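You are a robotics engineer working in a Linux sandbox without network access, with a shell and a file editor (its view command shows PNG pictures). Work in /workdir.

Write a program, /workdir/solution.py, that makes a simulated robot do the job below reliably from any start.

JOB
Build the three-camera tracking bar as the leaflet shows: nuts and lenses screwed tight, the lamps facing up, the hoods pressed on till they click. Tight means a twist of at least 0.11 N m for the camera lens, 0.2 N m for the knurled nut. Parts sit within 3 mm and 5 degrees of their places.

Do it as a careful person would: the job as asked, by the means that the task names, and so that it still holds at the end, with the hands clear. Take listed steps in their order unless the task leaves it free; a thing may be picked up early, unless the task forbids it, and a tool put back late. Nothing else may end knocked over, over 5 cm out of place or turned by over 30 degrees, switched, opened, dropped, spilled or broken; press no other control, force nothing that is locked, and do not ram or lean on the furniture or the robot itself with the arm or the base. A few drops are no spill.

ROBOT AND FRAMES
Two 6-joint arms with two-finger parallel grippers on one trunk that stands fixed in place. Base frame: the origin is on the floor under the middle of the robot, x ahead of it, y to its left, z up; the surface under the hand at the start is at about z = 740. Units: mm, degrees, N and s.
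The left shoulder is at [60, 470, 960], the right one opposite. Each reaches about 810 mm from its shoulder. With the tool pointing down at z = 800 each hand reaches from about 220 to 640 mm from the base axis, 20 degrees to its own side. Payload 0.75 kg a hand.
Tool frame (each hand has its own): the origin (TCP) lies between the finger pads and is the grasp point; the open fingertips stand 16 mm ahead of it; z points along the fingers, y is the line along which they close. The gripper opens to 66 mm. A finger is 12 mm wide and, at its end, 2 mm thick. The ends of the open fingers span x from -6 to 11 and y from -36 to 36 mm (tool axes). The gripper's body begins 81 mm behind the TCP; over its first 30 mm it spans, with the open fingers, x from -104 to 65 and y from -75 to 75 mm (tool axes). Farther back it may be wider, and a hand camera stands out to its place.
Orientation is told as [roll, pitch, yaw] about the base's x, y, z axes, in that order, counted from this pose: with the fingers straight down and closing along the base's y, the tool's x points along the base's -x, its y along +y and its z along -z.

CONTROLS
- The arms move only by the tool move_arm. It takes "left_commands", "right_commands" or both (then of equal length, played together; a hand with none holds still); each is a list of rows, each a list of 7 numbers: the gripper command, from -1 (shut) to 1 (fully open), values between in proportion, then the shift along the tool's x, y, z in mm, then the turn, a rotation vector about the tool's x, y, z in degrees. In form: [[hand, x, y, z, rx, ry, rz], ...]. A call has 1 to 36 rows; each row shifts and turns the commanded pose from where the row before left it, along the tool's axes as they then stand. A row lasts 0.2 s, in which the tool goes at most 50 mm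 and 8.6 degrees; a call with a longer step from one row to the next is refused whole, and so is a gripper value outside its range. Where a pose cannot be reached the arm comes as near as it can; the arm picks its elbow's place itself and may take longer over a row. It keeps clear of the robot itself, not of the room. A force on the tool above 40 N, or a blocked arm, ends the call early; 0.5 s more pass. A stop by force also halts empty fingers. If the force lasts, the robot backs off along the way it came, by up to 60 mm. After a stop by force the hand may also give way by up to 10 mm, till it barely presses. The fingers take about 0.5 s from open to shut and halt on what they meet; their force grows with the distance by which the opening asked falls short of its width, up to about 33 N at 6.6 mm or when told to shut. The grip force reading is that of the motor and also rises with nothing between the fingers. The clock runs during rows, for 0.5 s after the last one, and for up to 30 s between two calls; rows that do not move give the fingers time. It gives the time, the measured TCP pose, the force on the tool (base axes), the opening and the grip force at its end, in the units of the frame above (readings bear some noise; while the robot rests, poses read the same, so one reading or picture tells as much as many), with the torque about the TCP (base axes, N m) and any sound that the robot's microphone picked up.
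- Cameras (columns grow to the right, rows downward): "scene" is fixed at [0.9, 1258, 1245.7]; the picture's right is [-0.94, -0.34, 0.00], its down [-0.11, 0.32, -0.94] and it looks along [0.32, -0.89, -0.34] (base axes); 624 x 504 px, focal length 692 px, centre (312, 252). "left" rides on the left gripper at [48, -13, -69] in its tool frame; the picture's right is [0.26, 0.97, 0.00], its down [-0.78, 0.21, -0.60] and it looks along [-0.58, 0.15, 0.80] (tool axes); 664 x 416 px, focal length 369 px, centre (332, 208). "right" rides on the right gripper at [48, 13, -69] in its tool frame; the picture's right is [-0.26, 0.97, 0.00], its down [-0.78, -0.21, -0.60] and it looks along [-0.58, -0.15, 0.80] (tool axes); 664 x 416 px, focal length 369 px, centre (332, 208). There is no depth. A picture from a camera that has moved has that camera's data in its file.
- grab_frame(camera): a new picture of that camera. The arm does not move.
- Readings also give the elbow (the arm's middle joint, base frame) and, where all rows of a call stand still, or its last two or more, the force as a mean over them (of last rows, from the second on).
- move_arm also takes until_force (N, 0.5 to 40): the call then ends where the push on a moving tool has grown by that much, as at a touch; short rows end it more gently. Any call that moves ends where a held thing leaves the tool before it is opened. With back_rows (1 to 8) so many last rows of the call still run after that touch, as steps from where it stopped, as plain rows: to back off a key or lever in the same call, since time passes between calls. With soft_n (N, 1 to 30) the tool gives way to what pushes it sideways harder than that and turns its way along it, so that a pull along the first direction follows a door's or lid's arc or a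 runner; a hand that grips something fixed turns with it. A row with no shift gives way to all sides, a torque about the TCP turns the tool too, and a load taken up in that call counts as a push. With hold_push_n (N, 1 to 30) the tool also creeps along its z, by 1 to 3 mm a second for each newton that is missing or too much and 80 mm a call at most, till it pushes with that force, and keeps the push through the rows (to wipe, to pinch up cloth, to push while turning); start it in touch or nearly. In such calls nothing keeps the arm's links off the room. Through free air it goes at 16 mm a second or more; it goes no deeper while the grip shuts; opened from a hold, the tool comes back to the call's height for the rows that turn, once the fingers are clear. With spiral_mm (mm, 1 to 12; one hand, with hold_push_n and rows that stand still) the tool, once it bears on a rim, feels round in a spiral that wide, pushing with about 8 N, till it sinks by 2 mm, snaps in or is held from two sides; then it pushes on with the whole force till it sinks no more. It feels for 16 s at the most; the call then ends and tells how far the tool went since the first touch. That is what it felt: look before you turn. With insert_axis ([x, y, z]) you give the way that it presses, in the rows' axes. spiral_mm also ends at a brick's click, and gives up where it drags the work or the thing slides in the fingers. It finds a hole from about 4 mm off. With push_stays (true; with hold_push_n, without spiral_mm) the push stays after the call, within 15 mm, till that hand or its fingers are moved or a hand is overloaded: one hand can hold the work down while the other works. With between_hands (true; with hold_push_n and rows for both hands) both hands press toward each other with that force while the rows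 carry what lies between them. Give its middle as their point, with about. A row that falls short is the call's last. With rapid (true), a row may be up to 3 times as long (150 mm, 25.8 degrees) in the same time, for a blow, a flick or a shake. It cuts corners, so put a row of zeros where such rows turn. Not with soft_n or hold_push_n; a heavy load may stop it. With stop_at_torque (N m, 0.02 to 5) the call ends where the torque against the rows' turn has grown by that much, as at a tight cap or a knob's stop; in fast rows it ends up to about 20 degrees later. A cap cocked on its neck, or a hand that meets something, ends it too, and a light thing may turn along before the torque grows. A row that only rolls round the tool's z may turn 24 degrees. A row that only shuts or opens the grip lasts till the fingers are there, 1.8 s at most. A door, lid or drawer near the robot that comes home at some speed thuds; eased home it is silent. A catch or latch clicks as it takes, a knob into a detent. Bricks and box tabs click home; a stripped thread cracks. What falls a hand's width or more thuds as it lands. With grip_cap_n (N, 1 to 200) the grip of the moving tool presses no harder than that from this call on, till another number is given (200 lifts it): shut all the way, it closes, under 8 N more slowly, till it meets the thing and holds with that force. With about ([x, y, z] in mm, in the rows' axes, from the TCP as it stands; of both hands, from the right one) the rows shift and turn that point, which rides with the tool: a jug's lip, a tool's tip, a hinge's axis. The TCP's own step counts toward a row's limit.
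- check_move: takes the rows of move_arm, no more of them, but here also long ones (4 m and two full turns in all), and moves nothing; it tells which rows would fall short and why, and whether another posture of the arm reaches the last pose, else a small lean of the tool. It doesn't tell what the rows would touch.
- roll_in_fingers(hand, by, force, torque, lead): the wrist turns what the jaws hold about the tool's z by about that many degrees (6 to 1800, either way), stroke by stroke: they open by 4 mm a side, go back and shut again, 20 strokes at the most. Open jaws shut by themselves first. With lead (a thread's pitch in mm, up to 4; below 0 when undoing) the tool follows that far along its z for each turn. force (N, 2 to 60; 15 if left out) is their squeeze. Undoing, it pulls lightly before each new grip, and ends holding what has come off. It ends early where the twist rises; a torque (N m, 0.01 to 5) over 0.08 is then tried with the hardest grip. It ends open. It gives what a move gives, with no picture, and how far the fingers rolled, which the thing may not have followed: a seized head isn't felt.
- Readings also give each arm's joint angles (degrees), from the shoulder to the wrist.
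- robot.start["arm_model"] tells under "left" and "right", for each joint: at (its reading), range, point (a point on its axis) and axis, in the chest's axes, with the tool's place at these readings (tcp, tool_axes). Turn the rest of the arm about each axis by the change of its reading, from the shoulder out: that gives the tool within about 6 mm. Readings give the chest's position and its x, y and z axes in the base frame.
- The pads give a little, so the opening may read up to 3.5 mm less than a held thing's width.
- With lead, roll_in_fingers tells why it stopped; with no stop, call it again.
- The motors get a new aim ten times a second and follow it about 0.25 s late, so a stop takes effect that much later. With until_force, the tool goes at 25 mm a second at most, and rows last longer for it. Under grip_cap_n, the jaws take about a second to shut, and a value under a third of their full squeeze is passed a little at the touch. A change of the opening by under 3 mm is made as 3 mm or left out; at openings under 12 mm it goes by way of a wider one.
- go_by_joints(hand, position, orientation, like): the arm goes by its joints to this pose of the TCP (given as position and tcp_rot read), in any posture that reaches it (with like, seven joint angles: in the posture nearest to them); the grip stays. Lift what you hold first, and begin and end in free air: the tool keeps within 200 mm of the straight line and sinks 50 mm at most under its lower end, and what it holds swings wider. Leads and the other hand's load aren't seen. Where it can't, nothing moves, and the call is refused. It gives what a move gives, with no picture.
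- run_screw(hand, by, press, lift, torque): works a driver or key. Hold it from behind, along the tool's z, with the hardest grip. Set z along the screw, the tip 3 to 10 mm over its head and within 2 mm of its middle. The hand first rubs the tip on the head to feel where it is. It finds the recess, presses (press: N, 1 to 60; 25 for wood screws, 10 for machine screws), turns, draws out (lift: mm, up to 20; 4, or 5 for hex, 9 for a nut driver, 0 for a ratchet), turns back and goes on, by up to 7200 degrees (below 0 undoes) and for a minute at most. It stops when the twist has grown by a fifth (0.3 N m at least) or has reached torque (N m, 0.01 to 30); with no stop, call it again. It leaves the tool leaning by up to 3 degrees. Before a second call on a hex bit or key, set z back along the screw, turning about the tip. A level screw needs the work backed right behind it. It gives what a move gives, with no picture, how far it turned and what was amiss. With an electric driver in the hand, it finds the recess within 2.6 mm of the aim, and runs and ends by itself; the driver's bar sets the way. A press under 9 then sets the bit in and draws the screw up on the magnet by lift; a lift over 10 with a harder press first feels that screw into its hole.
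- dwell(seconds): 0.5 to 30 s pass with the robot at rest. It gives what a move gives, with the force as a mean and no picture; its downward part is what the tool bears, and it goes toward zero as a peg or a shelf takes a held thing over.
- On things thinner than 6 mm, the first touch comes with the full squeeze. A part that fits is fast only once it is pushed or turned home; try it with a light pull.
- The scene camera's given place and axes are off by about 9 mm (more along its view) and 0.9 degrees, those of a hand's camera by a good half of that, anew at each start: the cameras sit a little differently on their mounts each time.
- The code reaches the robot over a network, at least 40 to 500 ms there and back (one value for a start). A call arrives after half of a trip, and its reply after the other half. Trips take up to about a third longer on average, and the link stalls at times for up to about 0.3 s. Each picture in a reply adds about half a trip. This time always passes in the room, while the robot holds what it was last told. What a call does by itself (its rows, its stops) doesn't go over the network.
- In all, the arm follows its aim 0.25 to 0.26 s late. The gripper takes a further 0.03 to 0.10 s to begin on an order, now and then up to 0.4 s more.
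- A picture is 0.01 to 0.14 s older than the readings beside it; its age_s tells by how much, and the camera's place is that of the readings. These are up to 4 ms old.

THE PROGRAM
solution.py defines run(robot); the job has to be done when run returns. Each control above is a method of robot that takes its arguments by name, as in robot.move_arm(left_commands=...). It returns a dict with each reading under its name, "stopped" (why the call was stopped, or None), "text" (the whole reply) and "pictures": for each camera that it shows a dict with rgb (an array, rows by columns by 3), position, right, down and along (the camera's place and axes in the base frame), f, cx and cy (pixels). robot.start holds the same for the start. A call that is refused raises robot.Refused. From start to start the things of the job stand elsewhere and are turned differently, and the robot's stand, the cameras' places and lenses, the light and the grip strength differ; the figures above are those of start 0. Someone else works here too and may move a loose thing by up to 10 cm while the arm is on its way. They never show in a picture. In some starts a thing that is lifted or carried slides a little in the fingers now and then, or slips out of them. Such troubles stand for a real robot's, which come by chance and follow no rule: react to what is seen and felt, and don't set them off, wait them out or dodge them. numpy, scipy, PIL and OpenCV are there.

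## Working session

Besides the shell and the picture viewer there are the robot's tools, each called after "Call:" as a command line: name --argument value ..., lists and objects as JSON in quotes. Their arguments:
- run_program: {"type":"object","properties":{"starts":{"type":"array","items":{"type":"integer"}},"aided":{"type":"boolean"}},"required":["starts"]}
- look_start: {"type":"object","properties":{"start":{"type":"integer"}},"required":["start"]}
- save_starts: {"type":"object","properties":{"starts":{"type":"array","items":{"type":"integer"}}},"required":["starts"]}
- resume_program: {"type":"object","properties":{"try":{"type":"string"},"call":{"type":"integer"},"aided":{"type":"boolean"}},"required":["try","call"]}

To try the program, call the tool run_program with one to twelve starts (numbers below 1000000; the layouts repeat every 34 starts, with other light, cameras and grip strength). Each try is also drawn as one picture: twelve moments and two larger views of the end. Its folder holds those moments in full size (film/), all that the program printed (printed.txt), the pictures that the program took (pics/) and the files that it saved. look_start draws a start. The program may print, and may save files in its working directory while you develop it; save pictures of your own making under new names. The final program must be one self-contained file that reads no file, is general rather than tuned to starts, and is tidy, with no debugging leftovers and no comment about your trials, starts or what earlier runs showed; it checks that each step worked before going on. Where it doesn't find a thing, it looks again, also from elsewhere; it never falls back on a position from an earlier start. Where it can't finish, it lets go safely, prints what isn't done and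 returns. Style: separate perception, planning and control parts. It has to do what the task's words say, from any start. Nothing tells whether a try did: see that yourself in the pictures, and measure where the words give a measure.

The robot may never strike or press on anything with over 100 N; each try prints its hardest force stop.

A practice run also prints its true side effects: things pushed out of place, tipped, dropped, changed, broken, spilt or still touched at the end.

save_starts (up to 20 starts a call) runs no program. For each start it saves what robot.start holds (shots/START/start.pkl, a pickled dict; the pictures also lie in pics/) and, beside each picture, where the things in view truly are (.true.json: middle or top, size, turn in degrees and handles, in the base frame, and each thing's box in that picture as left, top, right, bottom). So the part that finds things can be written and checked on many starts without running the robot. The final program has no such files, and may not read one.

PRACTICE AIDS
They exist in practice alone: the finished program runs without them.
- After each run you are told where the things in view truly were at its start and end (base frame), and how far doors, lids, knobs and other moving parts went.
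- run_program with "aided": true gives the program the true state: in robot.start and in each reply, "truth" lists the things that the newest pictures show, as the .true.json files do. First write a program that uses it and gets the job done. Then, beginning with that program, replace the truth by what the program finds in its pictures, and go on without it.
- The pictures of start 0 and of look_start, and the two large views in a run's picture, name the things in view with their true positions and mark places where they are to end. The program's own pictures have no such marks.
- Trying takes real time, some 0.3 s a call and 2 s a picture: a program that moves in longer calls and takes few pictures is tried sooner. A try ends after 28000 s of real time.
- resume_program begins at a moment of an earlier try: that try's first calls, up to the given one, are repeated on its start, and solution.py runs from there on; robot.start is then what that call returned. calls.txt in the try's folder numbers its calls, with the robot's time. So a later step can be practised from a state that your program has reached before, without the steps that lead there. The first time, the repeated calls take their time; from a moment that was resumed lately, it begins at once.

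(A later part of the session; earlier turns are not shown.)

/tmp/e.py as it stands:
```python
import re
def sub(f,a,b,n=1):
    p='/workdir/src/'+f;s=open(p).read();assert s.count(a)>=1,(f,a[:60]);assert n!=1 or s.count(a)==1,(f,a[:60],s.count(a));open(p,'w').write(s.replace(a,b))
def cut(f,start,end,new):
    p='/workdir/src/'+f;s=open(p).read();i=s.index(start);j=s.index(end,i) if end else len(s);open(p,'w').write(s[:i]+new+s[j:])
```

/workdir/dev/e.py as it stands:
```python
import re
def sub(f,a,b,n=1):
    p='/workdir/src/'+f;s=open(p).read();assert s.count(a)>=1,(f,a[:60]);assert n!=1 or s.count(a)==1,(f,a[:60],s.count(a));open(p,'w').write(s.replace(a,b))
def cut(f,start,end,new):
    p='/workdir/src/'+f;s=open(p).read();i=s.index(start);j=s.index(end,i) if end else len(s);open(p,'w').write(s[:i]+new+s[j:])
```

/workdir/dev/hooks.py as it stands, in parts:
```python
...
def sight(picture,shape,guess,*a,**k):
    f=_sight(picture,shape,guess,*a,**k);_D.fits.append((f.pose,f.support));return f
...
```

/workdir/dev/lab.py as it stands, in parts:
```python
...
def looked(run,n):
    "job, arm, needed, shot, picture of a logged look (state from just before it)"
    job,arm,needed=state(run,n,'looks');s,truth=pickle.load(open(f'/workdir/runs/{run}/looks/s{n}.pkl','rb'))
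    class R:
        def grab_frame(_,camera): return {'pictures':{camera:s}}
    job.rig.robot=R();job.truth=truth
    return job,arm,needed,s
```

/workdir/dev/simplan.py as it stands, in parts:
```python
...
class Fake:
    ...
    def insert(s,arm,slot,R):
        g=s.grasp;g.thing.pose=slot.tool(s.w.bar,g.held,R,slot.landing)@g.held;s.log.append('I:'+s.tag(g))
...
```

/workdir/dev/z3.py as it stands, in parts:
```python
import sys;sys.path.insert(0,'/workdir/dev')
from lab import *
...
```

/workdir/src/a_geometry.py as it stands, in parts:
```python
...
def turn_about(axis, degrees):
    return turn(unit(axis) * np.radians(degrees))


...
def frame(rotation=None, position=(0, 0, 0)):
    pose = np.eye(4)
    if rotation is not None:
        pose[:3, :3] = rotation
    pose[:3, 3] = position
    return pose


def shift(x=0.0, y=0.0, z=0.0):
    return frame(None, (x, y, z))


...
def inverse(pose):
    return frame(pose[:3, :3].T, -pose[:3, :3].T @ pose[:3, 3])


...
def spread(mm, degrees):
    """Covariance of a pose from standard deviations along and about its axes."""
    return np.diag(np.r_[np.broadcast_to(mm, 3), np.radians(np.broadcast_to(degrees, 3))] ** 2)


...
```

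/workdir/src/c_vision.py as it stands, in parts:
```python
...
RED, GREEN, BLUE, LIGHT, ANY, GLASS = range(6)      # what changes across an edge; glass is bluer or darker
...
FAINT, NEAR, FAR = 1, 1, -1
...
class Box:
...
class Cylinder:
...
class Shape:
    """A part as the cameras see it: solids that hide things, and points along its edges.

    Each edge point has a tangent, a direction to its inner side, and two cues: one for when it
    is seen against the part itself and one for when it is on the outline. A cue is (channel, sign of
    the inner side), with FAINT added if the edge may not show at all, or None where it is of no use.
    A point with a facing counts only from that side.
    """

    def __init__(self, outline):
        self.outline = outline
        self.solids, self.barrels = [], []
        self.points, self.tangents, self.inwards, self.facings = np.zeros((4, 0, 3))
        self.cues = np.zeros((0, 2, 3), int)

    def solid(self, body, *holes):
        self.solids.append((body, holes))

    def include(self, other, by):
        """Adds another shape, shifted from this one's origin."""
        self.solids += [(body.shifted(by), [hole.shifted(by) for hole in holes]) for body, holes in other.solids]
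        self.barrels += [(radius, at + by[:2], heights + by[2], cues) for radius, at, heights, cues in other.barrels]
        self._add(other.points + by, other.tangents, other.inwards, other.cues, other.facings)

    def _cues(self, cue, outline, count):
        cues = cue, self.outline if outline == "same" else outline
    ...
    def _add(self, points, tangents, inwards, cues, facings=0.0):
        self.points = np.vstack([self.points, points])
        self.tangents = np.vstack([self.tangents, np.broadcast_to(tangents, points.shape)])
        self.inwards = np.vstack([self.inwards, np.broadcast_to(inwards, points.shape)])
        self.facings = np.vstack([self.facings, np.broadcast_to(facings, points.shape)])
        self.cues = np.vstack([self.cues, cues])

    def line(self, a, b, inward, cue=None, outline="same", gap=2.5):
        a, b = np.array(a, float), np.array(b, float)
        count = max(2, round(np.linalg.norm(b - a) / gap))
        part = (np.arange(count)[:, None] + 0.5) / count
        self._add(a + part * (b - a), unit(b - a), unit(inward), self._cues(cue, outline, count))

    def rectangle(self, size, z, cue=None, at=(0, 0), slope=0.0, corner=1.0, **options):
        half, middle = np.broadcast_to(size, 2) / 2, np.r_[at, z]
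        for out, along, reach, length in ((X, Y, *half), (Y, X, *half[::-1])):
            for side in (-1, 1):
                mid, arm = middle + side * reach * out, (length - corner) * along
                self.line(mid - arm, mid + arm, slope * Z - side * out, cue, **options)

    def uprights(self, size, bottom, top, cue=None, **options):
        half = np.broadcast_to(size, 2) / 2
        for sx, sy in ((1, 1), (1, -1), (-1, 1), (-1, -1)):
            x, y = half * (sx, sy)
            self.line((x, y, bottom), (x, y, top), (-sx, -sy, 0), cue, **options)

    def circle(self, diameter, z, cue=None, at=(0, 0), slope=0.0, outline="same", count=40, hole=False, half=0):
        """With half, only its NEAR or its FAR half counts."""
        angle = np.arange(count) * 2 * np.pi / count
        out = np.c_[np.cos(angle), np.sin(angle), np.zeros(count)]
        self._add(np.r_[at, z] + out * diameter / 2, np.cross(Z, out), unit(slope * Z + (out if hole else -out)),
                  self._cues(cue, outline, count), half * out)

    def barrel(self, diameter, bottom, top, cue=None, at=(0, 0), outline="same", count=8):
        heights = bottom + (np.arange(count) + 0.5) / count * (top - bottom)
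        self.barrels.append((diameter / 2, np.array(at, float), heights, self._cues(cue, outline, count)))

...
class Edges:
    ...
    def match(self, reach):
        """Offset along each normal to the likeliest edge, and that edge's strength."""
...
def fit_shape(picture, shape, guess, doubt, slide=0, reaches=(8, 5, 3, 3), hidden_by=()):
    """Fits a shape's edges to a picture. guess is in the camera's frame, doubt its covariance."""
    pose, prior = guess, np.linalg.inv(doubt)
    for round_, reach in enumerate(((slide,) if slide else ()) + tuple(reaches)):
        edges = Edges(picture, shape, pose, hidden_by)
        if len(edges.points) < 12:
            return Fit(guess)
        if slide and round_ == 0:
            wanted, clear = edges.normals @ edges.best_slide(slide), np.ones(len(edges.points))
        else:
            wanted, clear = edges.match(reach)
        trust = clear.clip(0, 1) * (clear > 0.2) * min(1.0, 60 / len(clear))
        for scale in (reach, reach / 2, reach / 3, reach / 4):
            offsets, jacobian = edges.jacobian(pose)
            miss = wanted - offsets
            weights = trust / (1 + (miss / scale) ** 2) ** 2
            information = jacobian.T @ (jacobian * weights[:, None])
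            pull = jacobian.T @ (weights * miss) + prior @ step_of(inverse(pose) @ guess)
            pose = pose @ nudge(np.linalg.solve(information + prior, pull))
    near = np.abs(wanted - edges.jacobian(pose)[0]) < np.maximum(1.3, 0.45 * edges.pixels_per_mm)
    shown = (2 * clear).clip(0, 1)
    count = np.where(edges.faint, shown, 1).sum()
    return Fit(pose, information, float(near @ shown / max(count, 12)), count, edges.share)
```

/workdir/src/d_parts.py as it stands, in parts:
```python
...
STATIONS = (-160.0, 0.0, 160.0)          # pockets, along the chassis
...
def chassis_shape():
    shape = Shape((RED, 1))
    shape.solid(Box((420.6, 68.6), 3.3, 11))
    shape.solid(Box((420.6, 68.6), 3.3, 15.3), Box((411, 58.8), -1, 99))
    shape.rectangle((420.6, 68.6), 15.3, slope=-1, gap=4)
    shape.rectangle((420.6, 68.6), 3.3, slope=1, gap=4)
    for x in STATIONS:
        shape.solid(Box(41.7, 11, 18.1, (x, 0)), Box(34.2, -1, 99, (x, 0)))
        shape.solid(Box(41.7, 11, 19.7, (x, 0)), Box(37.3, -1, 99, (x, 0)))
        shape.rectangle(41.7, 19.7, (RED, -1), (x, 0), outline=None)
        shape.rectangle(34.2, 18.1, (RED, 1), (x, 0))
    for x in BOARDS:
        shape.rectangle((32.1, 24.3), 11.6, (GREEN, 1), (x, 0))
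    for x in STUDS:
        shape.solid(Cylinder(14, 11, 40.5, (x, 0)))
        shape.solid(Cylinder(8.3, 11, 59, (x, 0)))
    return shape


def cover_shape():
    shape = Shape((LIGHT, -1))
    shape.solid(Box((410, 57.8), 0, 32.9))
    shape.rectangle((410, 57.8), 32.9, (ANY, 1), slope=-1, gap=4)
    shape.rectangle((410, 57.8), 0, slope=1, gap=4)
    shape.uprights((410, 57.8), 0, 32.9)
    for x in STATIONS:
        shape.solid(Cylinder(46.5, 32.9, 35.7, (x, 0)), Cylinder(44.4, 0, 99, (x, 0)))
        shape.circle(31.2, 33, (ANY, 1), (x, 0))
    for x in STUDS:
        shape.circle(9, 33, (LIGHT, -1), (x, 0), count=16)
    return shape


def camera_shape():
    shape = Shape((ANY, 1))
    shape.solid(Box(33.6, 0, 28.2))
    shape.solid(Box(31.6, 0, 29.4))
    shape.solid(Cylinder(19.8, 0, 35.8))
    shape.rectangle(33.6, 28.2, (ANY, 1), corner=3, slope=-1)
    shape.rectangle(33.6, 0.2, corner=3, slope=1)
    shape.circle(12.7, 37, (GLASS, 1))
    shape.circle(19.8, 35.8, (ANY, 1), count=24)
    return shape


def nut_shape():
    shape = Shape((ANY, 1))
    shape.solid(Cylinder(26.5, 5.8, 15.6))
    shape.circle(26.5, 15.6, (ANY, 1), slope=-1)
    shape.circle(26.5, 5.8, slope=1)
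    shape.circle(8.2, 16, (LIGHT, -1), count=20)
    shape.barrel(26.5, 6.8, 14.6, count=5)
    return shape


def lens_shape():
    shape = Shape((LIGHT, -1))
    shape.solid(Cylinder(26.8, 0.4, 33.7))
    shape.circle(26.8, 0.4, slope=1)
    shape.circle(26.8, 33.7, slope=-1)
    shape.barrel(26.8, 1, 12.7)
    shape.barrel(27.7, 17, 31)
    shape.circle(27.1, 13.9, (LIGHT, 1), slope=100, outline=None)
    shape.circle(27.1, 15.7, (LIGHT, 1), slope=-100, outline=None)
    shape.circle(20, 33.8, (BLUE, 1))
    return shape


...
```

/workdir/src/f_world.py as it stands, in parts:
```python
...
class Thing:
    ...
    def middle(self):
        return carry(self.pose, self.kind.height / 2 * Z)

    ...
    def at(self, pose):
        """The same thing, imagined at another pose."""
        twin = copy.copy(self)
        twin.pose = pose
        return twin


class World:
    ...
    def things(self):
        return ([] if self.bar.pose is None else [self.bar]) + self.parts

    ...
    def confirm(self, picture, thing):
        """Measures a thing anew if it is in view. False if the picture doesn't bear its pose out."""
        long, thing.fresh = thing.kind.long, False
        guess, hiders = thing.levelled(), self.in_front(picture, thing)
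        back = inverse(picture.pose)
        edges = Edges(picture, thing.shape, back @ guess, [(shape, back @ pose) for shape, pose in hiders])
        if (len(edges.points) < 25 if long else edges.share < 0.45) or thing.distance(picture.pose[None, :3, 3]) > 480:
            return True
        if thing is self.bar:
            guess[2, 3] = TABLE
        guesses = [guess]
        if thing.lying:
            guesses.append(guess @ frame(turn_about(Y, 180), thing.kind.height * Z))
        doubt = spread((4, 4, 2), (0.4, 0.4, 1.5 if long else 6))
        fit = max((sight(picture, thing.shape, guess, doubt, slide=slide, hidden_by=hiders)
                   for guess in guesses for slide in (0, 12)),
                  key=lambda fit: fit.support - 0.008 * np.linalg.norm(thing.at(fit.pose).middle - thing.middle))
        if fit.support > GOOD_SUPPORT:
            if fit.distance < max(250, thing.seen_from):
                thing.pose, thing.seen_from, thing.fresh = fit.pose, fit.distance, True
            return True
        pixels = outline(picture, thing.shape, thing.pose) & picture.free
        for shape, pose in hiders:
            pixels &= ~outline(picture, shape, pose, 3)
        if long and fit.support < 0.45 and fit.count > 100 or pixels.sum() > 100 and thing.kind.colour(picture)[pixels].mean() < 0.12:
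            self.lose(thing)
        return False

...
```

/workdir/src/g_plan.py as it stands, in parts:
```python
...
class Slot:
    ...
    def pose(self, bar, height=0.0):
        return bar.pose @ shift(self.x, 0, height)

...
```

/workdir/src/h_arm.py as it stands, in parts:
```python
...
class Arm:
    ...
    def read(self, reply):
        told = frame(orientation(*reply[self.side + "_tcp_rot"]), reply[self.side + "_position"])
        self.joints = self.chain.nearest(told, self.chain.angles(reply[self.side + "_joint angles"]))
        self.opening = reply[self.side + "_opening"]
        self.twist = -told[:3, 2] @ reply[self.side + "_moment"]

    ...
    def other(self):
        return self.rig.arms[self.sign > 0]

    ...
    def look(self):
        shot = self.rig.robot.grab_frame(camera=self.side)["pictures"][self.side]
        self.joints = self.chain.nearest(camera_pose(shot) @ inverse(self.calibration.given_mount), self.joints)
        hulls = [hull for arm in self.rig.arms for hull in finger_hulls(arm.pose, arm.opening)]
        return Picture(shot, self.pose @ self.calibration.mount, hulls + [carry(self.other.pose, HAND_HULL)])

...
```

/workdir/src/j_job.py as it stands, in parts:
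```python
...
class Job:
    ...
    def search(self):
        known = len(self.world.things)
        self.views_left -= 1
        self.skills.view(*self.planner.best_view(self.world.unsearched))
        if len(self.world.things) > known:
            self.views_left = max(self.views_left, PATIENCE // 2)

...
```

```bash
cd /workdir && sed -n '/^2[34][0-9] /p;/^25[0-4] /p' runs/030_start2/joints.txt | cut -c1-220; echo; sed -n '/^33[0-9] /p;/^34[0-9] /p;/^35[0-4] /p' runs/030_start14/joints.txt | cut -c1-220
```

```text
230 r insert.let_go.glide              n7 q [ 44.51  40.7   76.39  12.46  50.37 -52.29] lead [-0.45 -0.54  0.37 -0.    0.37 -0.34] p [434.4 -57.4 825.1] F [ 8.8  8.7 -3.5] o 66.1
232 l travel.park.go                   n18 q [  4.9  -10.59 128.     0.92  61.55  11.14] lead [-0.41 -0.68  0.13 -1.72  0.77  0.8 ] p [330.8 444.  928.7] F [ 7.2 -1.2 -0.6] o 49.0
233 r take.travel.go                   n17 q [68.34 47.31 67.55 -8.44 45.13  9.62] lead [ 0.28  0.76  0.61  0.68 -0.41 -0.28] p [305.1  80.3 807.8] F [1.  2.  2.2] o 50.9
235 r make.make.take                   n13 q [ 68.35  54.81  62.64 -10.47  42.98  16.06] lead [-0.18  0.72 -0.73  0.11  0.17 -0.12] p [313.7  89.  759.9] F [ -4.8 -12.1   3.6] o 41.9
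236 r make.take.settle                 n4 q [68.33 54.9  62.44 -9.89 42.48 15.82] lead [-0.16  0.53 -0.16  0.18  0.16 -0.21] p [313.4  91.7 760.7] F [-1.7 -1.3  2.1] o 41.9
237 r make.take.settle                 n4 q [68.3  55.   62.2  -9.37 43.04 15.37] lead [-0.14  0.43  0.08 -0.15 -0.21  0.11] p [312.3  91.3 760.2] F [-4.2 -8.3  3.1] o 41.9
238 r make.take.close                  n5 q [68.27 55.04 62.15 -9.31 43.15 15.29] lead [-0.1   0.4   0.13 -0.14 -0.14  0.19] p [312.5  91.  760. ] F [ -4.  -10.9   2.2] o 25.7
239 r make.insert.go                   n16 q [ 50.2   30.94  92.02 -24.44  44.92  62.51] lead [-0.27 -0.93  0.7  -1.1   0.01  0.82] p [ 429.  -122.5  837. ] F [ 5.9  8.6 -4. ] o 25.7
241 r insert.align.settle              n5 q [ 49.91  31.43  93.26 -25.93  43.24  63.93] lead [-0.12  0.85 -0.07 -0.11  0.26 -0.02] p [ 430.6 -127.5  828.3] F [-1.3 -1.3  1.3] o 25.7
242 r insert.align.settle              n4 q [ 49.9   31.51  93.33 -26.04  42.93  63.95] lead [-0.1   0.54 -0.15  0.41 -0.01 -0.38] p [ 431.  -127.3  827.5] F [-0.6 -3.4  1.7] o 25.7
243 r insert.align.settle              n4 q [ 49.92  31.54  93.49 -25.97  42.32  64.07] lead [-0.13  0.52 -0.31  0.31  0.4  -0.44] p [ 430.9 -125.9  826.8] F [1.4 2.4 0.6] o 25.7
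245 r lower.sink.ease_to               n3 q [ 49.88  31.91  93.62 -25.28  42.85  63.47] lead [-0.03  0.66 -0.33 -0.36 -0.43  0.17] p [ 427.8 -128.3  822.1] F [-3.2 -2.5  2.2] o 25.7
246 r lower.sink.ease_to               n3 q [ 49.84  32.07  93.72 -25.55  42.35  63.52] lead [ 0.05  0.85 -0.07 -0.66 -0.67  0.83] p [ 428.7 -128.1  820.7] F [-4.  -3.9  6.1] o 25.7
247 r lower.sink.ease_to               n3 q [ 49.92  32.46  93.72 -26.05  41.53  64.18] lead [-0.08  0.8   0.14 -0.09 -0.12  0.2 ] p [ 429.8 -126.3  818.1] F [1.8 2.  2.9] o 25.7
248 r lower.sink.ease_to               n3 q [ 49.89  32.68  93.85 -26.16  41.11  64.34] lead [ 0.03  0.87 -0.02 -0.4   0.1   0.45] p [ 429.9 -126.3  815.8] F [ 0.6 -0.3  3.9] o 25.7
249 r lower.sink.ease_to               n5 q [ 49.95  33.06  93.97 -26.5   40.55  64.8 ] lead [-0.06  1.07  0.04 -0.17  0.1   0.23] p [ 429.9 -125.9  812.4] F [1.8 3.7 5.5] o 25.7
250 r lower.sink.ease_to               n5 q [ 50.02  32.97  94.24 -26.98  40.22  65.11] lead [-0.07  1.37  0.01  0.06  0.3   0.23] p [ 429.9 -126.   812.3] F [-1.3 -1.1  7.5] o 25.7
251 r lower.press.ease_to              n5 q [ 49.99  32.93  94.31 -26.93  40.09  65.05] lead [0.03 1.22 0.64 0.13 0.26 0.06] p [ 429.9 -126.   812.4] F [-0.8  0.   8. ] o 25.7
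253 r insert.let_go.relax              n2 q [ 49.99  32.91  94.37 -26.9   39.98  64.85] lead [-0.05  0.04 -0.12 -0.02  0.18  0.17] p [ 429.8 -125.9  812.3] F [4.2 4.5 0.6] o 25.7
254 r insert.let_go.open_to            n3 q [ 49.99  32.87  94.52 -27.06  40.27  65.19] lead [-0.06  0.08 -0.27  0.14 -0.11 -0.17] p [ 429.1 -127.6  811.8] F [1.  1.3 0. ] o 45.7

331 l make.make.take                   n13 q [ 16.52  41.02  90.25   2.08  29.09 -11.14] lead [ 0.19  0.59 -0.73  0.41 -0.4  -0.16] p [572.7 317.7 762.5] F [-9.   2.8  4. ] o 42.0
332 l make.take.settle                 n4 q [ 16.55  41.08  90.05   2.18  28.23 -11.07] lead [ 0.17  0.54 -0.17 -0.47 -0.15  0.47] p [576.5 316.3 764. ] F [-8.3  3.4  2.1] o 42.0
333 l make.take.close                  n5 q [ 16.59  41.11  89.93   2.26  28.14 -10.62] lead [ 0.12  0.5  -0.04 -0.16  0.06 -0.35] p [577.3 315.5 764.4] F [-5.4  0.7  3.4] o 25.5
334 l make.insert.go                   n18 q [55.59 53.77 50.27 -6.86 56.19  8.42] lead [ 0.29 -0.06 -0.52  1.45  0.26 -0.3 ] p [438.1 -40.5 831. ] F [-8.5 11.3  0.8] o 25.5
336 l insert.align.settle              n4 q [55.42 53.85 52.08 -6.01 54.02  8.52] lead [-0.24 -1.82  1.44  0.28 -0.62 -0.28] p [436.5 -39.9 821.2] F [  9.3 -14.1  -2.3] o 25.5
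337 l insert.align.settle              n5 q [55.51 53.01 53.39 -5.45 53.18  8.42] lead [ 0.28 -0.93  0.32 -0.13 -0.05 -0.21] p [433.5 -40.3 823.2] F [ 10.5 -15.8  -4.3] o 25.5
338 l insert.align.settle              n4 q [55.36 52.56 53.97 -5.65 52.75  8.32] lead [-0.22 -0.61 -0.07 -0.    0.24 -0.13] p [435.1 -38.8 825. ] F [  8.3 -13.4  -3.7] o 25.5
339 l insert.align.settle              n4 q [55.54 52.28 53.95 -5.64 52.96  8.29] lead [ 0.23 -0.39 -0.67  0.12  0.04 -0.11] p [433.5 -40.1 828. ] F [ 5.9 -7.8 -4. ] o 25.5
340 l insert.align.settle              n4 q [55.53 51.91 54.02 -5.87 52.26  8.35] lead [ 0.25 -0.03 -0.44 -0.06  0.41  0.2 ] p [435.6 -42.  832.5] F [ 7.4 -9.6 -3.5] o 25.5
342 l insert.align.settle              n4 q [55.31 51.91 53.85 -5.24 53.29  8.26] lead [-0.14  1.16 -0.73 -0.23 -0.27 -0.1 ] p [434.8 -39.3 832.3] F [-8.7 12.1 -0.7] o 25.5
343 l insert.align.settle              n4 q [55.47 52.14 53.85 -5.38 52.76  8.25] lead [ 0.29  0.97 -0.81 -0.13  0.38 -0.14] p [434.3 -41.2 830.3] F [-8.8 14.   0.8] o 25.5
345 l insert.align.settle              n4 q [55.38 52.53 53.11 -5.73 53.16  8.44] lead [-0.15  0.37  0.53 -0.26 -0.71 -0.02] p [436.7 -41.1 830.3] F [-6.3  8.   0.4] o 25.5
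346 l insert.align.settle              n4 q [55.34 52.49 53.24 -5.73 52.76  8.32] lead [-0.1   0.41  0.23  0.44  0.7  -0.31] p [437.5 -41.5 830.4] F [ 3.4 -5.3  1.9] o 25.5
347 l insert.align.settle              n4 q [55.34 52.57 53.11 -5.23 53.47  8.27] lead [-0.1   0.33  0.36  0.09 -0.19 -0.35] p [435.3 -40.6 829.4] F [-4.1  4.3  0.1] o 25.5
349 l lower.sink.ease_to               n3 q [55.33 52.67 53.15 -5.75 52.97  8.23] lead [ 0.18  0.5   0.55 -0.11 -0.16  0.05] p [437.3 -40.8 828.7] F [-3.9  6.2  1.9] o 25.5
350 l lower.sink.ease_to               n3 q [55.36 53.   53.11 -5.21 53.53  7.83] lead [-0.03  0.56  0.04  0.18 -0.26  0.04] p [434.4 -39.8 824.6] F [-8.3 10.8  0.4] o 25.5
351 l lower.sink.ease_to               n3 q [55.36 53.22 53.02 -5.24 53.29  7.85] lead [ 0.    0.67  0.09 -0.08 -0.27  0.29] p [434.8 -40.3 823. ] F [-6.4  7.5  1.5] o 25.5
352 l lower.sink.ease_to               n3 q [55.29 53.44 53.05 -5.08 52.92  7.62] lead [ 0.07  0.72  0.01 -0.24  0.07  0.53] p [435.4 -40.6 820.8] F [-5.9  7.4  2.2] o 25.5
353 l lower.sink.ease_to               n3 q [55.29 53.82 52.8  -5.19 52.91  7.7 ] lead [-0.    0.61  0.31  0.27 -0.11  0.32] p [435.8 -40.7 818.2] F [-8.  11.1  1.3] o 25.5
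354 l lower.sink.ease_to               n3 q [55.3  53.85 52.85 -5.2  52.82  7.72] lead [-0.01  0.74 -0.06  0.27  0.12  0.3 ] p [435.7 -40.7 817.6] F [-6.6 10.5  0.7] o 25.5
```

```bash
cd /workdir && cat dev/plot.py && cat > dev/z4.py <<'E'
import re,glob,sys,numpy as np,cv2
rows=[]
for f in glob.glob(sys.argv[1] if len(sys.argv)>1 else 'runs/030_start*/joints.txt'):
    last={}
    for l in open(f):
        m=re.match(r'(\d+) (\w) (\S+)\s+n(\d+) q \[(.*?)\] lead \[(.*?)\]',l)
        q=np.array(m[5].split(),float);ld=np.array(m[6].split(),float)
        if m[2] in last and re.search('settle|sink',m[3]):
            q0,l0,n0,w0=last[m[2]];rows.append((q+ld-q0,q-q0,l0,q+ld-q0-l0,'sink' in m[3],f[-16:-11],'go' in w0 or w0.endswith('take')))
        last[m[2]]=(q,ld,int(m[1]),m[3])
P=np.array([r[0] for r in rows]);D=np.array([r[1] for r in rows]);L0=np.array([r[2] for r in rows]);DA=np.array([r[3] for r in rows]);S=np.array([r[4] for r in rows]);G=np.array([r[6] for r in rows])
im=np.full((900,1350,3),255,'uint8')
for j in range(6):
    ox,oy=225+450*(j%3),225+450*(j//3);k=110
    for t in np.arange(-2,2.1,.5): cv2.line(im,(int(ox+t*k),oy-220),(int(ox+t*k),oy+220),(220,220,220));cv2.line(im,(ox-220,int(oy+t*k)),(ox+220,int(oy+t*k)),(220,220,220))
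    cv2.line(im,(ox-220,oy+220),(ox+220,oy-220),(0,0,0))
    for p,d,s,g in zip(P[:,j],D[:,j],S,G):
        if abs(p)<2 and abs(d)<2: cv2.circle(im,(int(ox+p*k),int(oy-d*k)),2,(0,160,0) if g else (0,0,255) if s else (255,0,0),-1)
    ok=(abs(P[:,j])<2)&~G;A=np.c_[P[ok,j],L0[ok,j],np.ones(ok.sum())];c=np.linalg.lstsq(A,D[ok,j],rcond=None)[0];print(j,ok.sum(),c.round(2),np.std(A@c-D[ok,j]).round(2),np.std(P[ok,j]-D[ok,j]).round(2))
cv2.imwrite('view/m.png',im)
E
python dev/z4.py
```

```text
import numpy as np,cv2
def plot(curves,w=520,h=260,title=''):
    im=np.full((h,w,3),255,np.uint8);X=np.concatenate([c[0] for c in curves]);Y=np.concatenate([c[1] for c in curves])
    x0,x1,y0,y1=X.min(),X.max()+1e-9,Y.min(),Y.max()+1e-9
    for c,col in zip(curves,[(200,0,0),(0,0,220),(0,150,0),(0,150,200),(150,0,150),(0,0,0)]*5):
        P=np.c_[40+(np.array(c[0])-x0)/(x1-x0)*(w-50),h-15-(np.array(c[1])-y0)/(y1-y0)*(h-30)].astype(np.int32)
        cv2.polylines(im,[P],False,col,1,cv2.LINE_AA)
        for p in P: cv2.circle(im,tuple(map(int,p)),2,col,-1)
    for t,p in((f'{y1:.2f}',(0,15)),(f'{y0:.2f}',(0,h-15)),(f'{x0:.2f}',(40,h-2)),(f'{x1:.2f}',(w-50,h-2)),(title,(60,12))): cv2.putText(im,t,p,0,.4,(0,0,0))
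    return im
0 551 [ 0.35 -0.21  0.  ] 0.08 0.24
1 546 [ 0.21  0.03 -0.  ] 0.23 0.65
2 545 [ 0.67 -0.24 -0.08] 0.41 0.46
3 552 [ 0.66 -0.14 -0.03] 0.21 0.26
4 548 [ 0.94 -0.18  0.03] 0.4 0.41
5 553 [ 0.49 -0.02  0.02] 0.22 0.3
```

View /workdir/view/m.png

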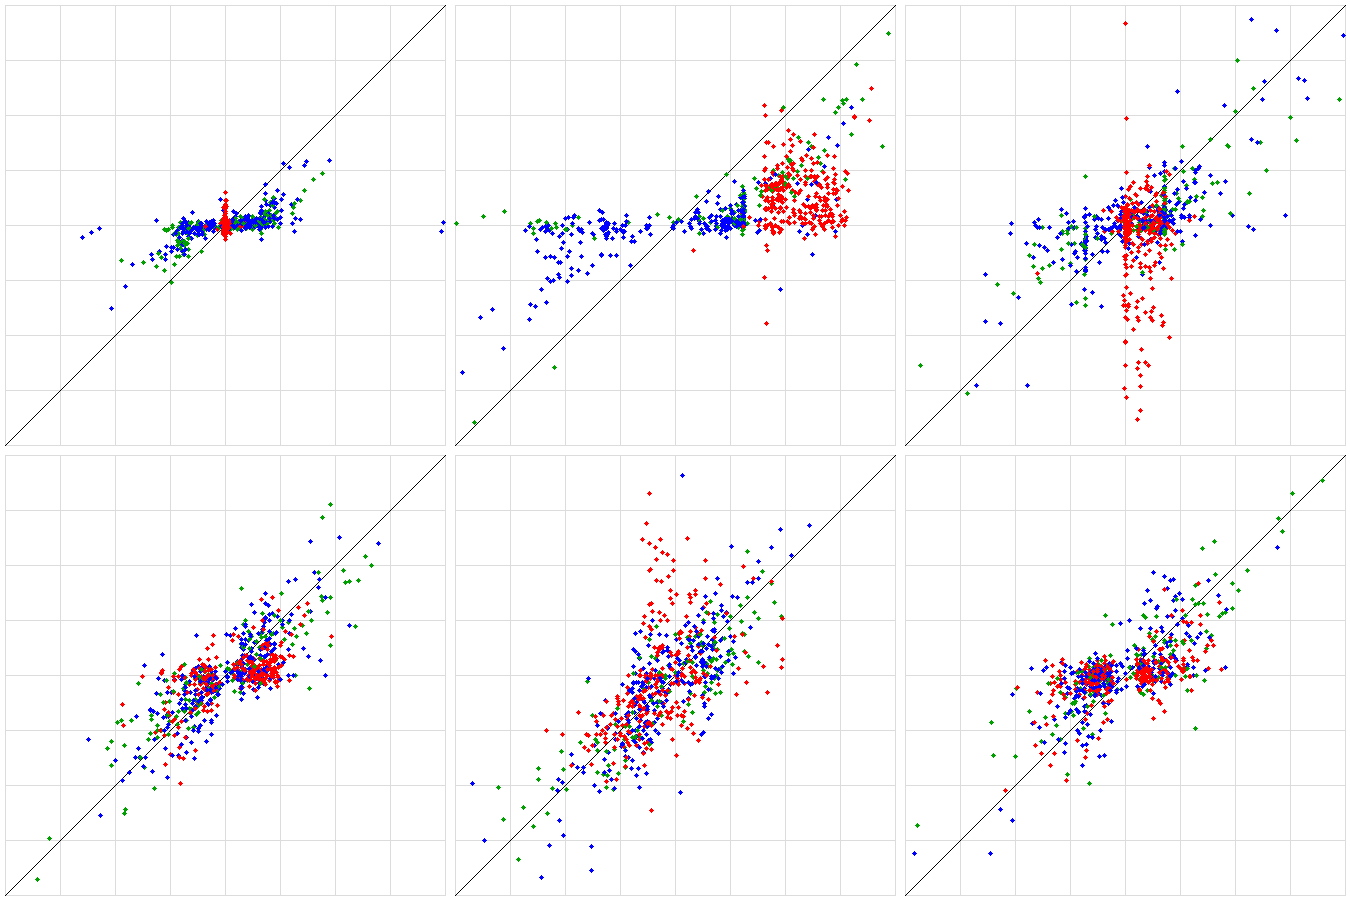

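```bash
cd /workdir && cat > /tmp/e2.py <<'E'
import sys;sys.path.insert(0,'/workdir/dev')
from e import *
f='d_parts.py'
sub(f,'''        shape.solid(Cylinder(8.3, 11, 59, (x, 0)))
''','''        shape.solid(Cylinder(8, 11, 59, (x, 0)))
        shape.barrel(8, 46, 58, (LIGHT, 1, FAINT), (x, 0), outline=None)
''')
cut(f,'def cover_shape','def camera_shape','''def cover_shape():
    shape, opening = Shape((GLASS, 1), play=0.7), (LIGHT, 1, FAINT)
    shape.solid(Box((410, 57.9), 0, 32.8), *[Cylinder(31.8, -1, 99, (x, 0)) for x in STATIONS])
    shape.rectangle((410, 57.9), 32.8, (ANY, 1, FAINT), slope=-1, gap=4)
    shape.rectangle((410, 57.9), 0, slope=1, gap=4)
    shape.uprights((410, 57.9), 0, 32.8)
    for x in STATIONS:
        shape.solid(Cylinder(46.3, 32.8, 35.4, (x, 0)), Cylinder(44.4, 0, 99, (x, 0)))
        shape.circle(31.8, 32.8, opening, (x, 0), outline=opening, half=NEAR)
        shape.circle(31.8, 29.8, opening, (x, 0), outline=opening, half=FAR)
        shape.circle(46.3, 32.8, (LIGHT, -1, FAINT), (x, 0), half=NEAR)
        shape.circle(44.4, 35.4, (LIGHT, -1, FAINT), (x, 0), outline=None, half=FAR)
    return shape


''')
sub(f,'''    shape.circle(12.7, 37, (GLASS, 1))
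    shape.circle(19.8, 35.8, (ANY, 1), count=24)
''','''    shape.circle(12.9, 37, (GLASS, 1))
    shape.circle(19.8, 35.8, (ANY, 1), count=24, half=FAR)
''')
f='c_vision.py'
sub(f,'''    A point with a facing counts only from that side.
    """

    def __init__(self, outline):
        self.outline = outline
''','''    A point with a facing counts only from that side. play is how far it may shift in its place on the bar.
    """

    def __init__(self, outline, play=0.0):
        self.outline, self.play, self.looseness = outline, play, 0.0
''')
sub(f,'''        self._add(other.points + by, other.tangents, other.inwards, other.cues, other.facings)
''','''        self._add(other.points + by, other.tangents, other.inwards, other.cues, other.facings)
        self.looseness = max(self.looseness, other.play)
''')
sub(f,'weights = trust / (1 + (miss / scale) ** 2) ** 2','weights = trust / (1 + (miss / np.maximum(scale, shape.looseness * edges.pixels_per_mm)) ** 2) ** 2')
sub(f,'np.maximum(1.3, 0.45 * edges.pixels_per_mm)','np.maximum(1.3, (0.45 + 0.7 * shape.looseness) * edges.pixels_per_mm)')
E
python /tmp/e2.py && cat >> dev/lab.py <<'E'
def rebuilt(job):
    "the bar's composite shape anew, after the shapes have changed"
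    w=job.world;w.bar.shape=chassis_shape()
    for slot in w.fitted: w.bar.shape.include(slot.kind.shape,np.array([slot.x,0,slot.seat]))
    return job
def replay(run,n):
    job,arm,needed,s=looked(run,n);rebuilt(job);fits=[]
    import f_world,i_skills,e_finding
    def spy(*a,**k):
        f=e_finding.sight(*a,**k);fits.append(f);return f
    f_world.sight=i_skills.sight=spy;err=None
    try: job.skills.look(arm,*needed)
    except Setback as e: err=str(e)
    for t in job.world.things: t.fit=next((f for f in fits if f.pose is t.pose),None)
    return job,arm,needed,s,err,fits
def truth_of(job,t):
    c=[x for x in job.truth if x['name'].split()[-1]==t.kind.name.split()[-1]]
    return min(c,key=lambda x:np.linalg.norm(np.array(x['centre'][:2])-t.middle[:2])) if c else None
def looks(run,pattern=''):
    import re
    return [int(n) for n,rest in re.findall(r'look (\d+) \w (.*)',open(f'/workdir/runs/{run}/out.txt').read()) if re.search(pattern,rest)]
E
cat > dev/z5.py <<'E'
import sys;sys.path.insert(0,'/workdir/dev')
from lab import *
pat=sys.argv[1];step=int(sys.argv[2])
for run in sys.argv[3:]:
    for n in looks(run,pat)[::step]:
        job,arm,needed,s,err,fits=replay(run,n);b=job.world.bar;o=''
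        for t in needed:
            f=getattr(t,'fit',None);o+=f' {t.kind.name} '+(f'{f.support:.2f}/{f.count:.0f}' if f else 'X')
            if t.pose is not None and t is not b and b in needed and b.pose is not None:
                r=inverse(b.pose)@t.pose;T,B=truth_of(job,t),truth_of(job,b)
                if T and B: d=b.pose[:2,:2].T@(np.array(T['centre'])-B['centre'])[:2];o+=f" err {r[:3,3]-np.r_[d,T['foot_top_z'][0]-740]} z{r[2,3]:.0f}"
        print(run[4:],n,o,err or '')
E
time python dev/z5.py 'cover' 2 030_start0 030_start2 030_start7 030_start14; python dev/z5.py 'chassis.*nut' 3 030_start0 030_start2 030_start7 030_start14
```

```text
start0 131  cover 0.91/234 
start0 143  chassis 0.93/104 cover 0.94/222 err [ 0.3  0.6 -1.2] z38 
start0 155  chassis 0.97/159 cover 0.93/215 err [ 0.4  0.7 -0.7] z10 
start2 176  cover 0.90/79 
start2 185  cover 0.91/233 
start2 196  chassis 0.98/127 cover 0.97/244 err [-0.1  0.1  0.3] z34 
start2 206  cover 0.91/235 
start2 217  chassis 0.92/207 cover 0.98/171 err [-0.8  0.   1.7] z58 
start2 227  chassis 0.97/153 cover 0.98/169 err [0.5 0.5 0.1] z11 
start7 164  cover 0.94/73 
start7 174  cover 0.90/86 
start7 183  cover 0.93/244 
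start7 195  chassis 0.89/121 cover 0.98/183 err [ 1.5 -0.1 -1.8] z36 
start7 206  chassis 0.97/133 cover 0.96/170 err [ 0.4  1.  -0.2] z11 
start14 241  cover 0.92/125 
start14 254  cover 0.89/261 
start14 266  chassis 0.94/146 cover 0.97/242 err [ 0.4 -0.3 -0.1] z37 
start14 276  cover 0.88/254 
start14 286  chassis 0.90/265 cover 0.97/242 err [0.2 0.3 2.2] z58 
start14 296  
start14 304  cover 0.90/245 
start14 315  chassis 0.91/156 cover 0.91/250 err [-0.2  0.  -0.3] z38 
start14 327  chassis 0.96/156 cover 0.96/261 err [0.2 1.  0. ] z11 
start0 162  chassis 0.92/320 nut 0.98/58 err [-0.4  1.1  2.1] z69 
start0 191  chassis 0.91/308 nut 0.96/58 err [-0.7  0.3  1.9] z66 
start2 240  chassis 0.92/249 nut 0.98/57 err [0.1 1.9 1.1] z77 
start2 256  chassis 0.94/284 nut 0.90/90 err [0.5 1.  1.6] z53 
start2 272  chassis 0.99/122 nut 0.97/58 err [-1.1 -0.3  1.9] z68 
start2 293  chassis 0.94/245 nut 0.97/62 err [0.3 1.7 0.7] z76 
start2 325  chassis 0.92/212 nut 0.97/58 err [0.7 1.4 1.5] z53 
start2 341  chassis 1.00/117 nut 0.99/61 err [0.4 0.2 1.6] z66 
start2 357  chassis 1.00/120 nut 0.98/60 err [-0.5 -0.1  2. ] z68 
start2 374  chassis 0.98/91 nut 0.97/61 err [-0.9  0.5  2.1] z53 
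start2 402  chassis 0.99/83 nut 0.91/60 err [-7.2  0.6  5.6] z56 
start2 413  chassis 0.99/139 nut 0.95/60 err [-0.7 -0.4  1.2] z68 
start2 434  chassis 0.84/225 nut 0.95/59 err [0.4 3.2 0.9] z76 
start7 217  chassis 0.96/255 nut 0.95/56 err [ 0.5 -0.4  1.5] z71 
start14 335  chassis 0.99/136 nut 0.98/58 err [ 0.1 -0.2  1.5] z70 
start14 348  chassis 0.99/134 nut 0.99/58 err [0.5 0.  1.8] z69 
start14 376  chassis 0.99/136 nut 0.98/57 err [-0.5  0.2  1.5] z69 
start14 443  chassis 0.98/110 nut 1.00/58 err [ 0.4 -0.5  1.9] z67 
start14 457  chassis 0.99/121 nut 1.00/57 err [-0.5 -0.4  1.4] z69 
start14 475  chassis 0.98/112 nut 1.00/57 err [-0.5 -0.6  1.3] z66 
start14 534  chassis 0.98/133 nut 1.00/58 err [-0.2 -0.7  2.2] z65 
start14 559  chassis 0.99/110 nut 0.95/58 err [0.2 0.7 2.1] z53 
start14 578  chassis 0.99/349 nut 0.98/57 err [-0.7 -0.1  0.9] z65 
start14 596  chassis 0.99/351 nut 0.98/59 err [-0.7  0.4  1.8] z77 
start14 625  chassis 1.00/319 nut 0.93/59 err [-0.4  0.3  1.5] z67 
start14 639  chassis 0.97/180 nut 0.95/88 err [-0.2 -0.3  4.1] z55 
real	0m8.634s
user	0m9.276s
sys	0m0.224s
```

```bash
cd /workdir && cat > /tmp/e3.py <<'E'
import sys;sys.path.insert(0,'/workdir/dev')
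from e import *
f='d_parts.py'
cut(f,'def nut_shape','def lens_shape','''def nut_shape():
    shape = Shape((ANY, 1))
    shape.solid(Cylinder(27.1, 5.8, 15.6))
    shape.circle(27.1, 15.6, (ANY, 1), slope=-1)
    shape.circle(27.1, 5.8, slope=1)
    shape.circle(8.4, 16, (LIGHT, -1), count=20)
    shape.barrel(27.1, 6.8, 14.6, count=5)
    return shape


''')
f='f_world.py'
sub(f,'''        guesses = [guess]
        if thing.lying:
            guesses.append(guess @ frame(turn_about(Y, 180), thing.kind.height * Z))
        doubt = spread((4, 4, 2), (0.4, 0.4, 1.5 if long else 6))
        fit = max((sight(picture, thing.shape, guess, doubt, slide=slide, hidden_by=hiders)
                   for guess in guesses for slide in (0, 12)),
                  key=lambda fit: fit.support - 0.008 * np.linalg.norm(thing.at(fit.pose).middle - thing.middle))
''','''        guesses = [(guess, 0), (guess, 12)]
        if thing.lying:
            guesses += [(guess @ frame(turn_about(Y, 180), thing.kind.height * Z), slide) for slide in (0, 12)]
        if long:
            guesses += [(guess @ shift(x=x), 0) for x in (-5, 5)]

        def merit(fit):
            return fit.support * fit.count ** 0.25 * (1 - 0.006 * np.linalg.norm(thing.at(fit.pose).middle - thing.middle))

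        doubt = spread((4, 4, 2), (0.4, 0.4, 1.5 if long else 6))
        fit = max((sight(picture, thing.shape, guess, doubt, slide=slide, hidden_by=hiders) for guess, slide in guesses),
                  key=merit)
''')
E
python /tmp/e3.py; python dev/z5.py 'chassis.*nut' 3 030_start0 030_start2 030_start7 030_start14;python dev/z5.py 'chassis.*camera' 3 030_start0 030_start2 030_start7 030_start14; python - <<'E'
import sys;sys.path.insert(0,'/workdir/tools')
from layouts import things
import collections
c=collections.defaultdict(list)
for n in range(34):
    for t in things(n): c[t['name'].split()[-1]].append((t['tilt'],t['yaw']))
for k,v in c.items(): print(k,collections.Counter(round(a) for a,_ in v))
print(sorted(round(y) for _,y in c['chassis']))
E
```

```text
start0 162  chassis 0.92/320 nut 0.98/57 err [-0.2  0.3  0.9] z68 
start0 191  chassis 0.91/308 nut 0.96/58 err [-0.4 -0.5  0.6] z65 
start2 240  chassis 0.92/249 nut 0.96/56 err [0.1 1.  0.3] z76 
start2 256  chassis 0.94/284 nut 0.92/90 err [ 0.5 -0.5 -0.1] z51 
start2 272  chassis 0.99/122 nut 0.97/58 err [-0.4 -1.1  1. ] z67 
start2 293  chassis 0.94/245 nut 0.98/62 err [ 0.3  0.7 -0.2] z75 
start2 325  chassis 0.92/212 nut 0.97/57 err [0.6 0.5 0.4] z51 
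start2 341  chassis 1.00/117 nut 0.99/61 err [ 1.  -0.5  0.7] z65 
start2 357  chassis 1.00/120 nut 0.98/60 err [ 0.2 -1.   1. ] z67 
start2 374  chassis 0.98/91 nut 0.98/60 err [-0.2 -0.3  1.2] z52 
start2 402  chassis 0.98/84 nut 0.93/60 err [-6.5 -0.4  4.6] z55 
start2 413  chassis 0.99/139 nut 0.93/60 err [-0.  -1.2  0.4] z67 
start2 434  chassis 0.85/224 nut 0.98/59 err [0.3 2.2 0.1] z75 
start7 217  chassis 0.96/255 nut 0.95/55 err [ 0.8 -1.1  0.3] z69 
start14 335  chassis 0.99/136 nut 0.98/57 err [-0.4 -0.9  0.7] z70 
start14 348  chassis 0.99/134 nut 0.99/57 err [-0.  -0.7  1. ] z68 
start14 376  chassis 0.99/136 nut 0.98/57 err [-1.1 -0.5  0.6] z69 
start14 443  chassis 0.98/110 nut 1.00/58 err [-0.  -1.3  0.8] z66 
start14 457  chassis 0.99/121 nut 1.00/57 err [-1.  -1.1  0.4] z68 
start14 475  chassis 0.98/112 nut 0.99/57 err [-1.  -1.4  0.3] z65 
start14 534  chassis 0.99/133 nut 0.98/58 err [-0.8 -1.5  1.4] z64 
start14 559  chassis 0.99/110 nut 0.94/58 err [-0.3 -0.1  1.3] z52 
start14 578  chassis 0.99/349 nut 1.00/57 err [-0.9 -1.  -0.1] z64 
start14 596  chassis 0.99/351 nut 0.98/59 err [-0.9 -0.5  0.7] z76 
start14 625  chassis 1.00/319 nut 0.93/59 err [-0.6 -0.6  0.8] z66 
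start14 639  chassis 0.97/180 nut 0.91/88 err [ 0.5 -1.2  2.1] z53 
start0 40  chassis 0.97/50 camera 0.96/75 err [ 0.  -0.2 -0.2] z21 
start0 61  chassis 0.81/115 camera 0.98/86 err [1.  0.7 0.6] z12 
start0 80  chassis 0.96/86 camera 0.99/67 err [-1.1  0.2 -0.3] z11 
start0 112  chassis 0.93/195 camera 0.98/87 err [-1.   0.1  0.2] z27 
start0 129  chassis 0.88/302 camera 0.99/98 err [0.2 0.4 0.6] z12 
start2 75  chassis 0.87/115 camera 0.97/90 err [ 0.4 -0.   0.1] z36 
start2 88  chassis 0.85/149 camera 0.97/98 err [0.2 0.9 1.1] z12 
start2 125  chassis 0.93/131 camera 0.96/78 err [ 0.5 -0.2  0.1] z11 
start2 162  chassis 0.88/137 camera 0.99/86 err [-0.6 -0.1  0.1] z27 
start7 85  chassis 0.89/138 camera 0.99/90 err [-0.1  0.   0.4] z34 
start7 104  chassis 0.82/182 camera 0.94/99 err [0.4 1.1 1.4] z12 
start7 126  chassis 0.87/131 camera 1.00/66 err [-0.8 -0.7 -0.4] z11 
start7 145  chassis 0.90/94 camera 0.99/95 err [-0.1  0.2 -0. ] z25 
start7 162  chassis 0.85/159 camera 1.00/104 err [-0.2  1.2  1. ] z12 
start14 178  chassis 0.87/118 camera 0.98/89 err [0.2 1.6 0.3] z34 
start14 194  chassis 0.83/175 camera 0.95/98 err [-0.7  1.3  0.9] z12 
start14 212  chassis 0.86/291 camera 1.00/65 err [ 0.6  0.5 -0.3] z11 
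start14 228  chassis 0.88/153 camera 0.99/77 err [ 0.6 -0.3 -0.2] z27 
chassis Counter({0: 34})
cover Counter({0: 34})
camera Counter({0: 102})
ring Counter({0: 102})
lens Counter({90: 102})
hood Counter({0: 102})
nut Counter({0: 65})
[-98, -97, -95, -95, -94, -93, -93, -92, -92, -92, -92, -92, -92, -91, -91, -91, -91, -90, -90, -90, -90, -90, -90, -90, -89, -89, -89, -89, -88, -88, -87, -82, 84, 94]
```

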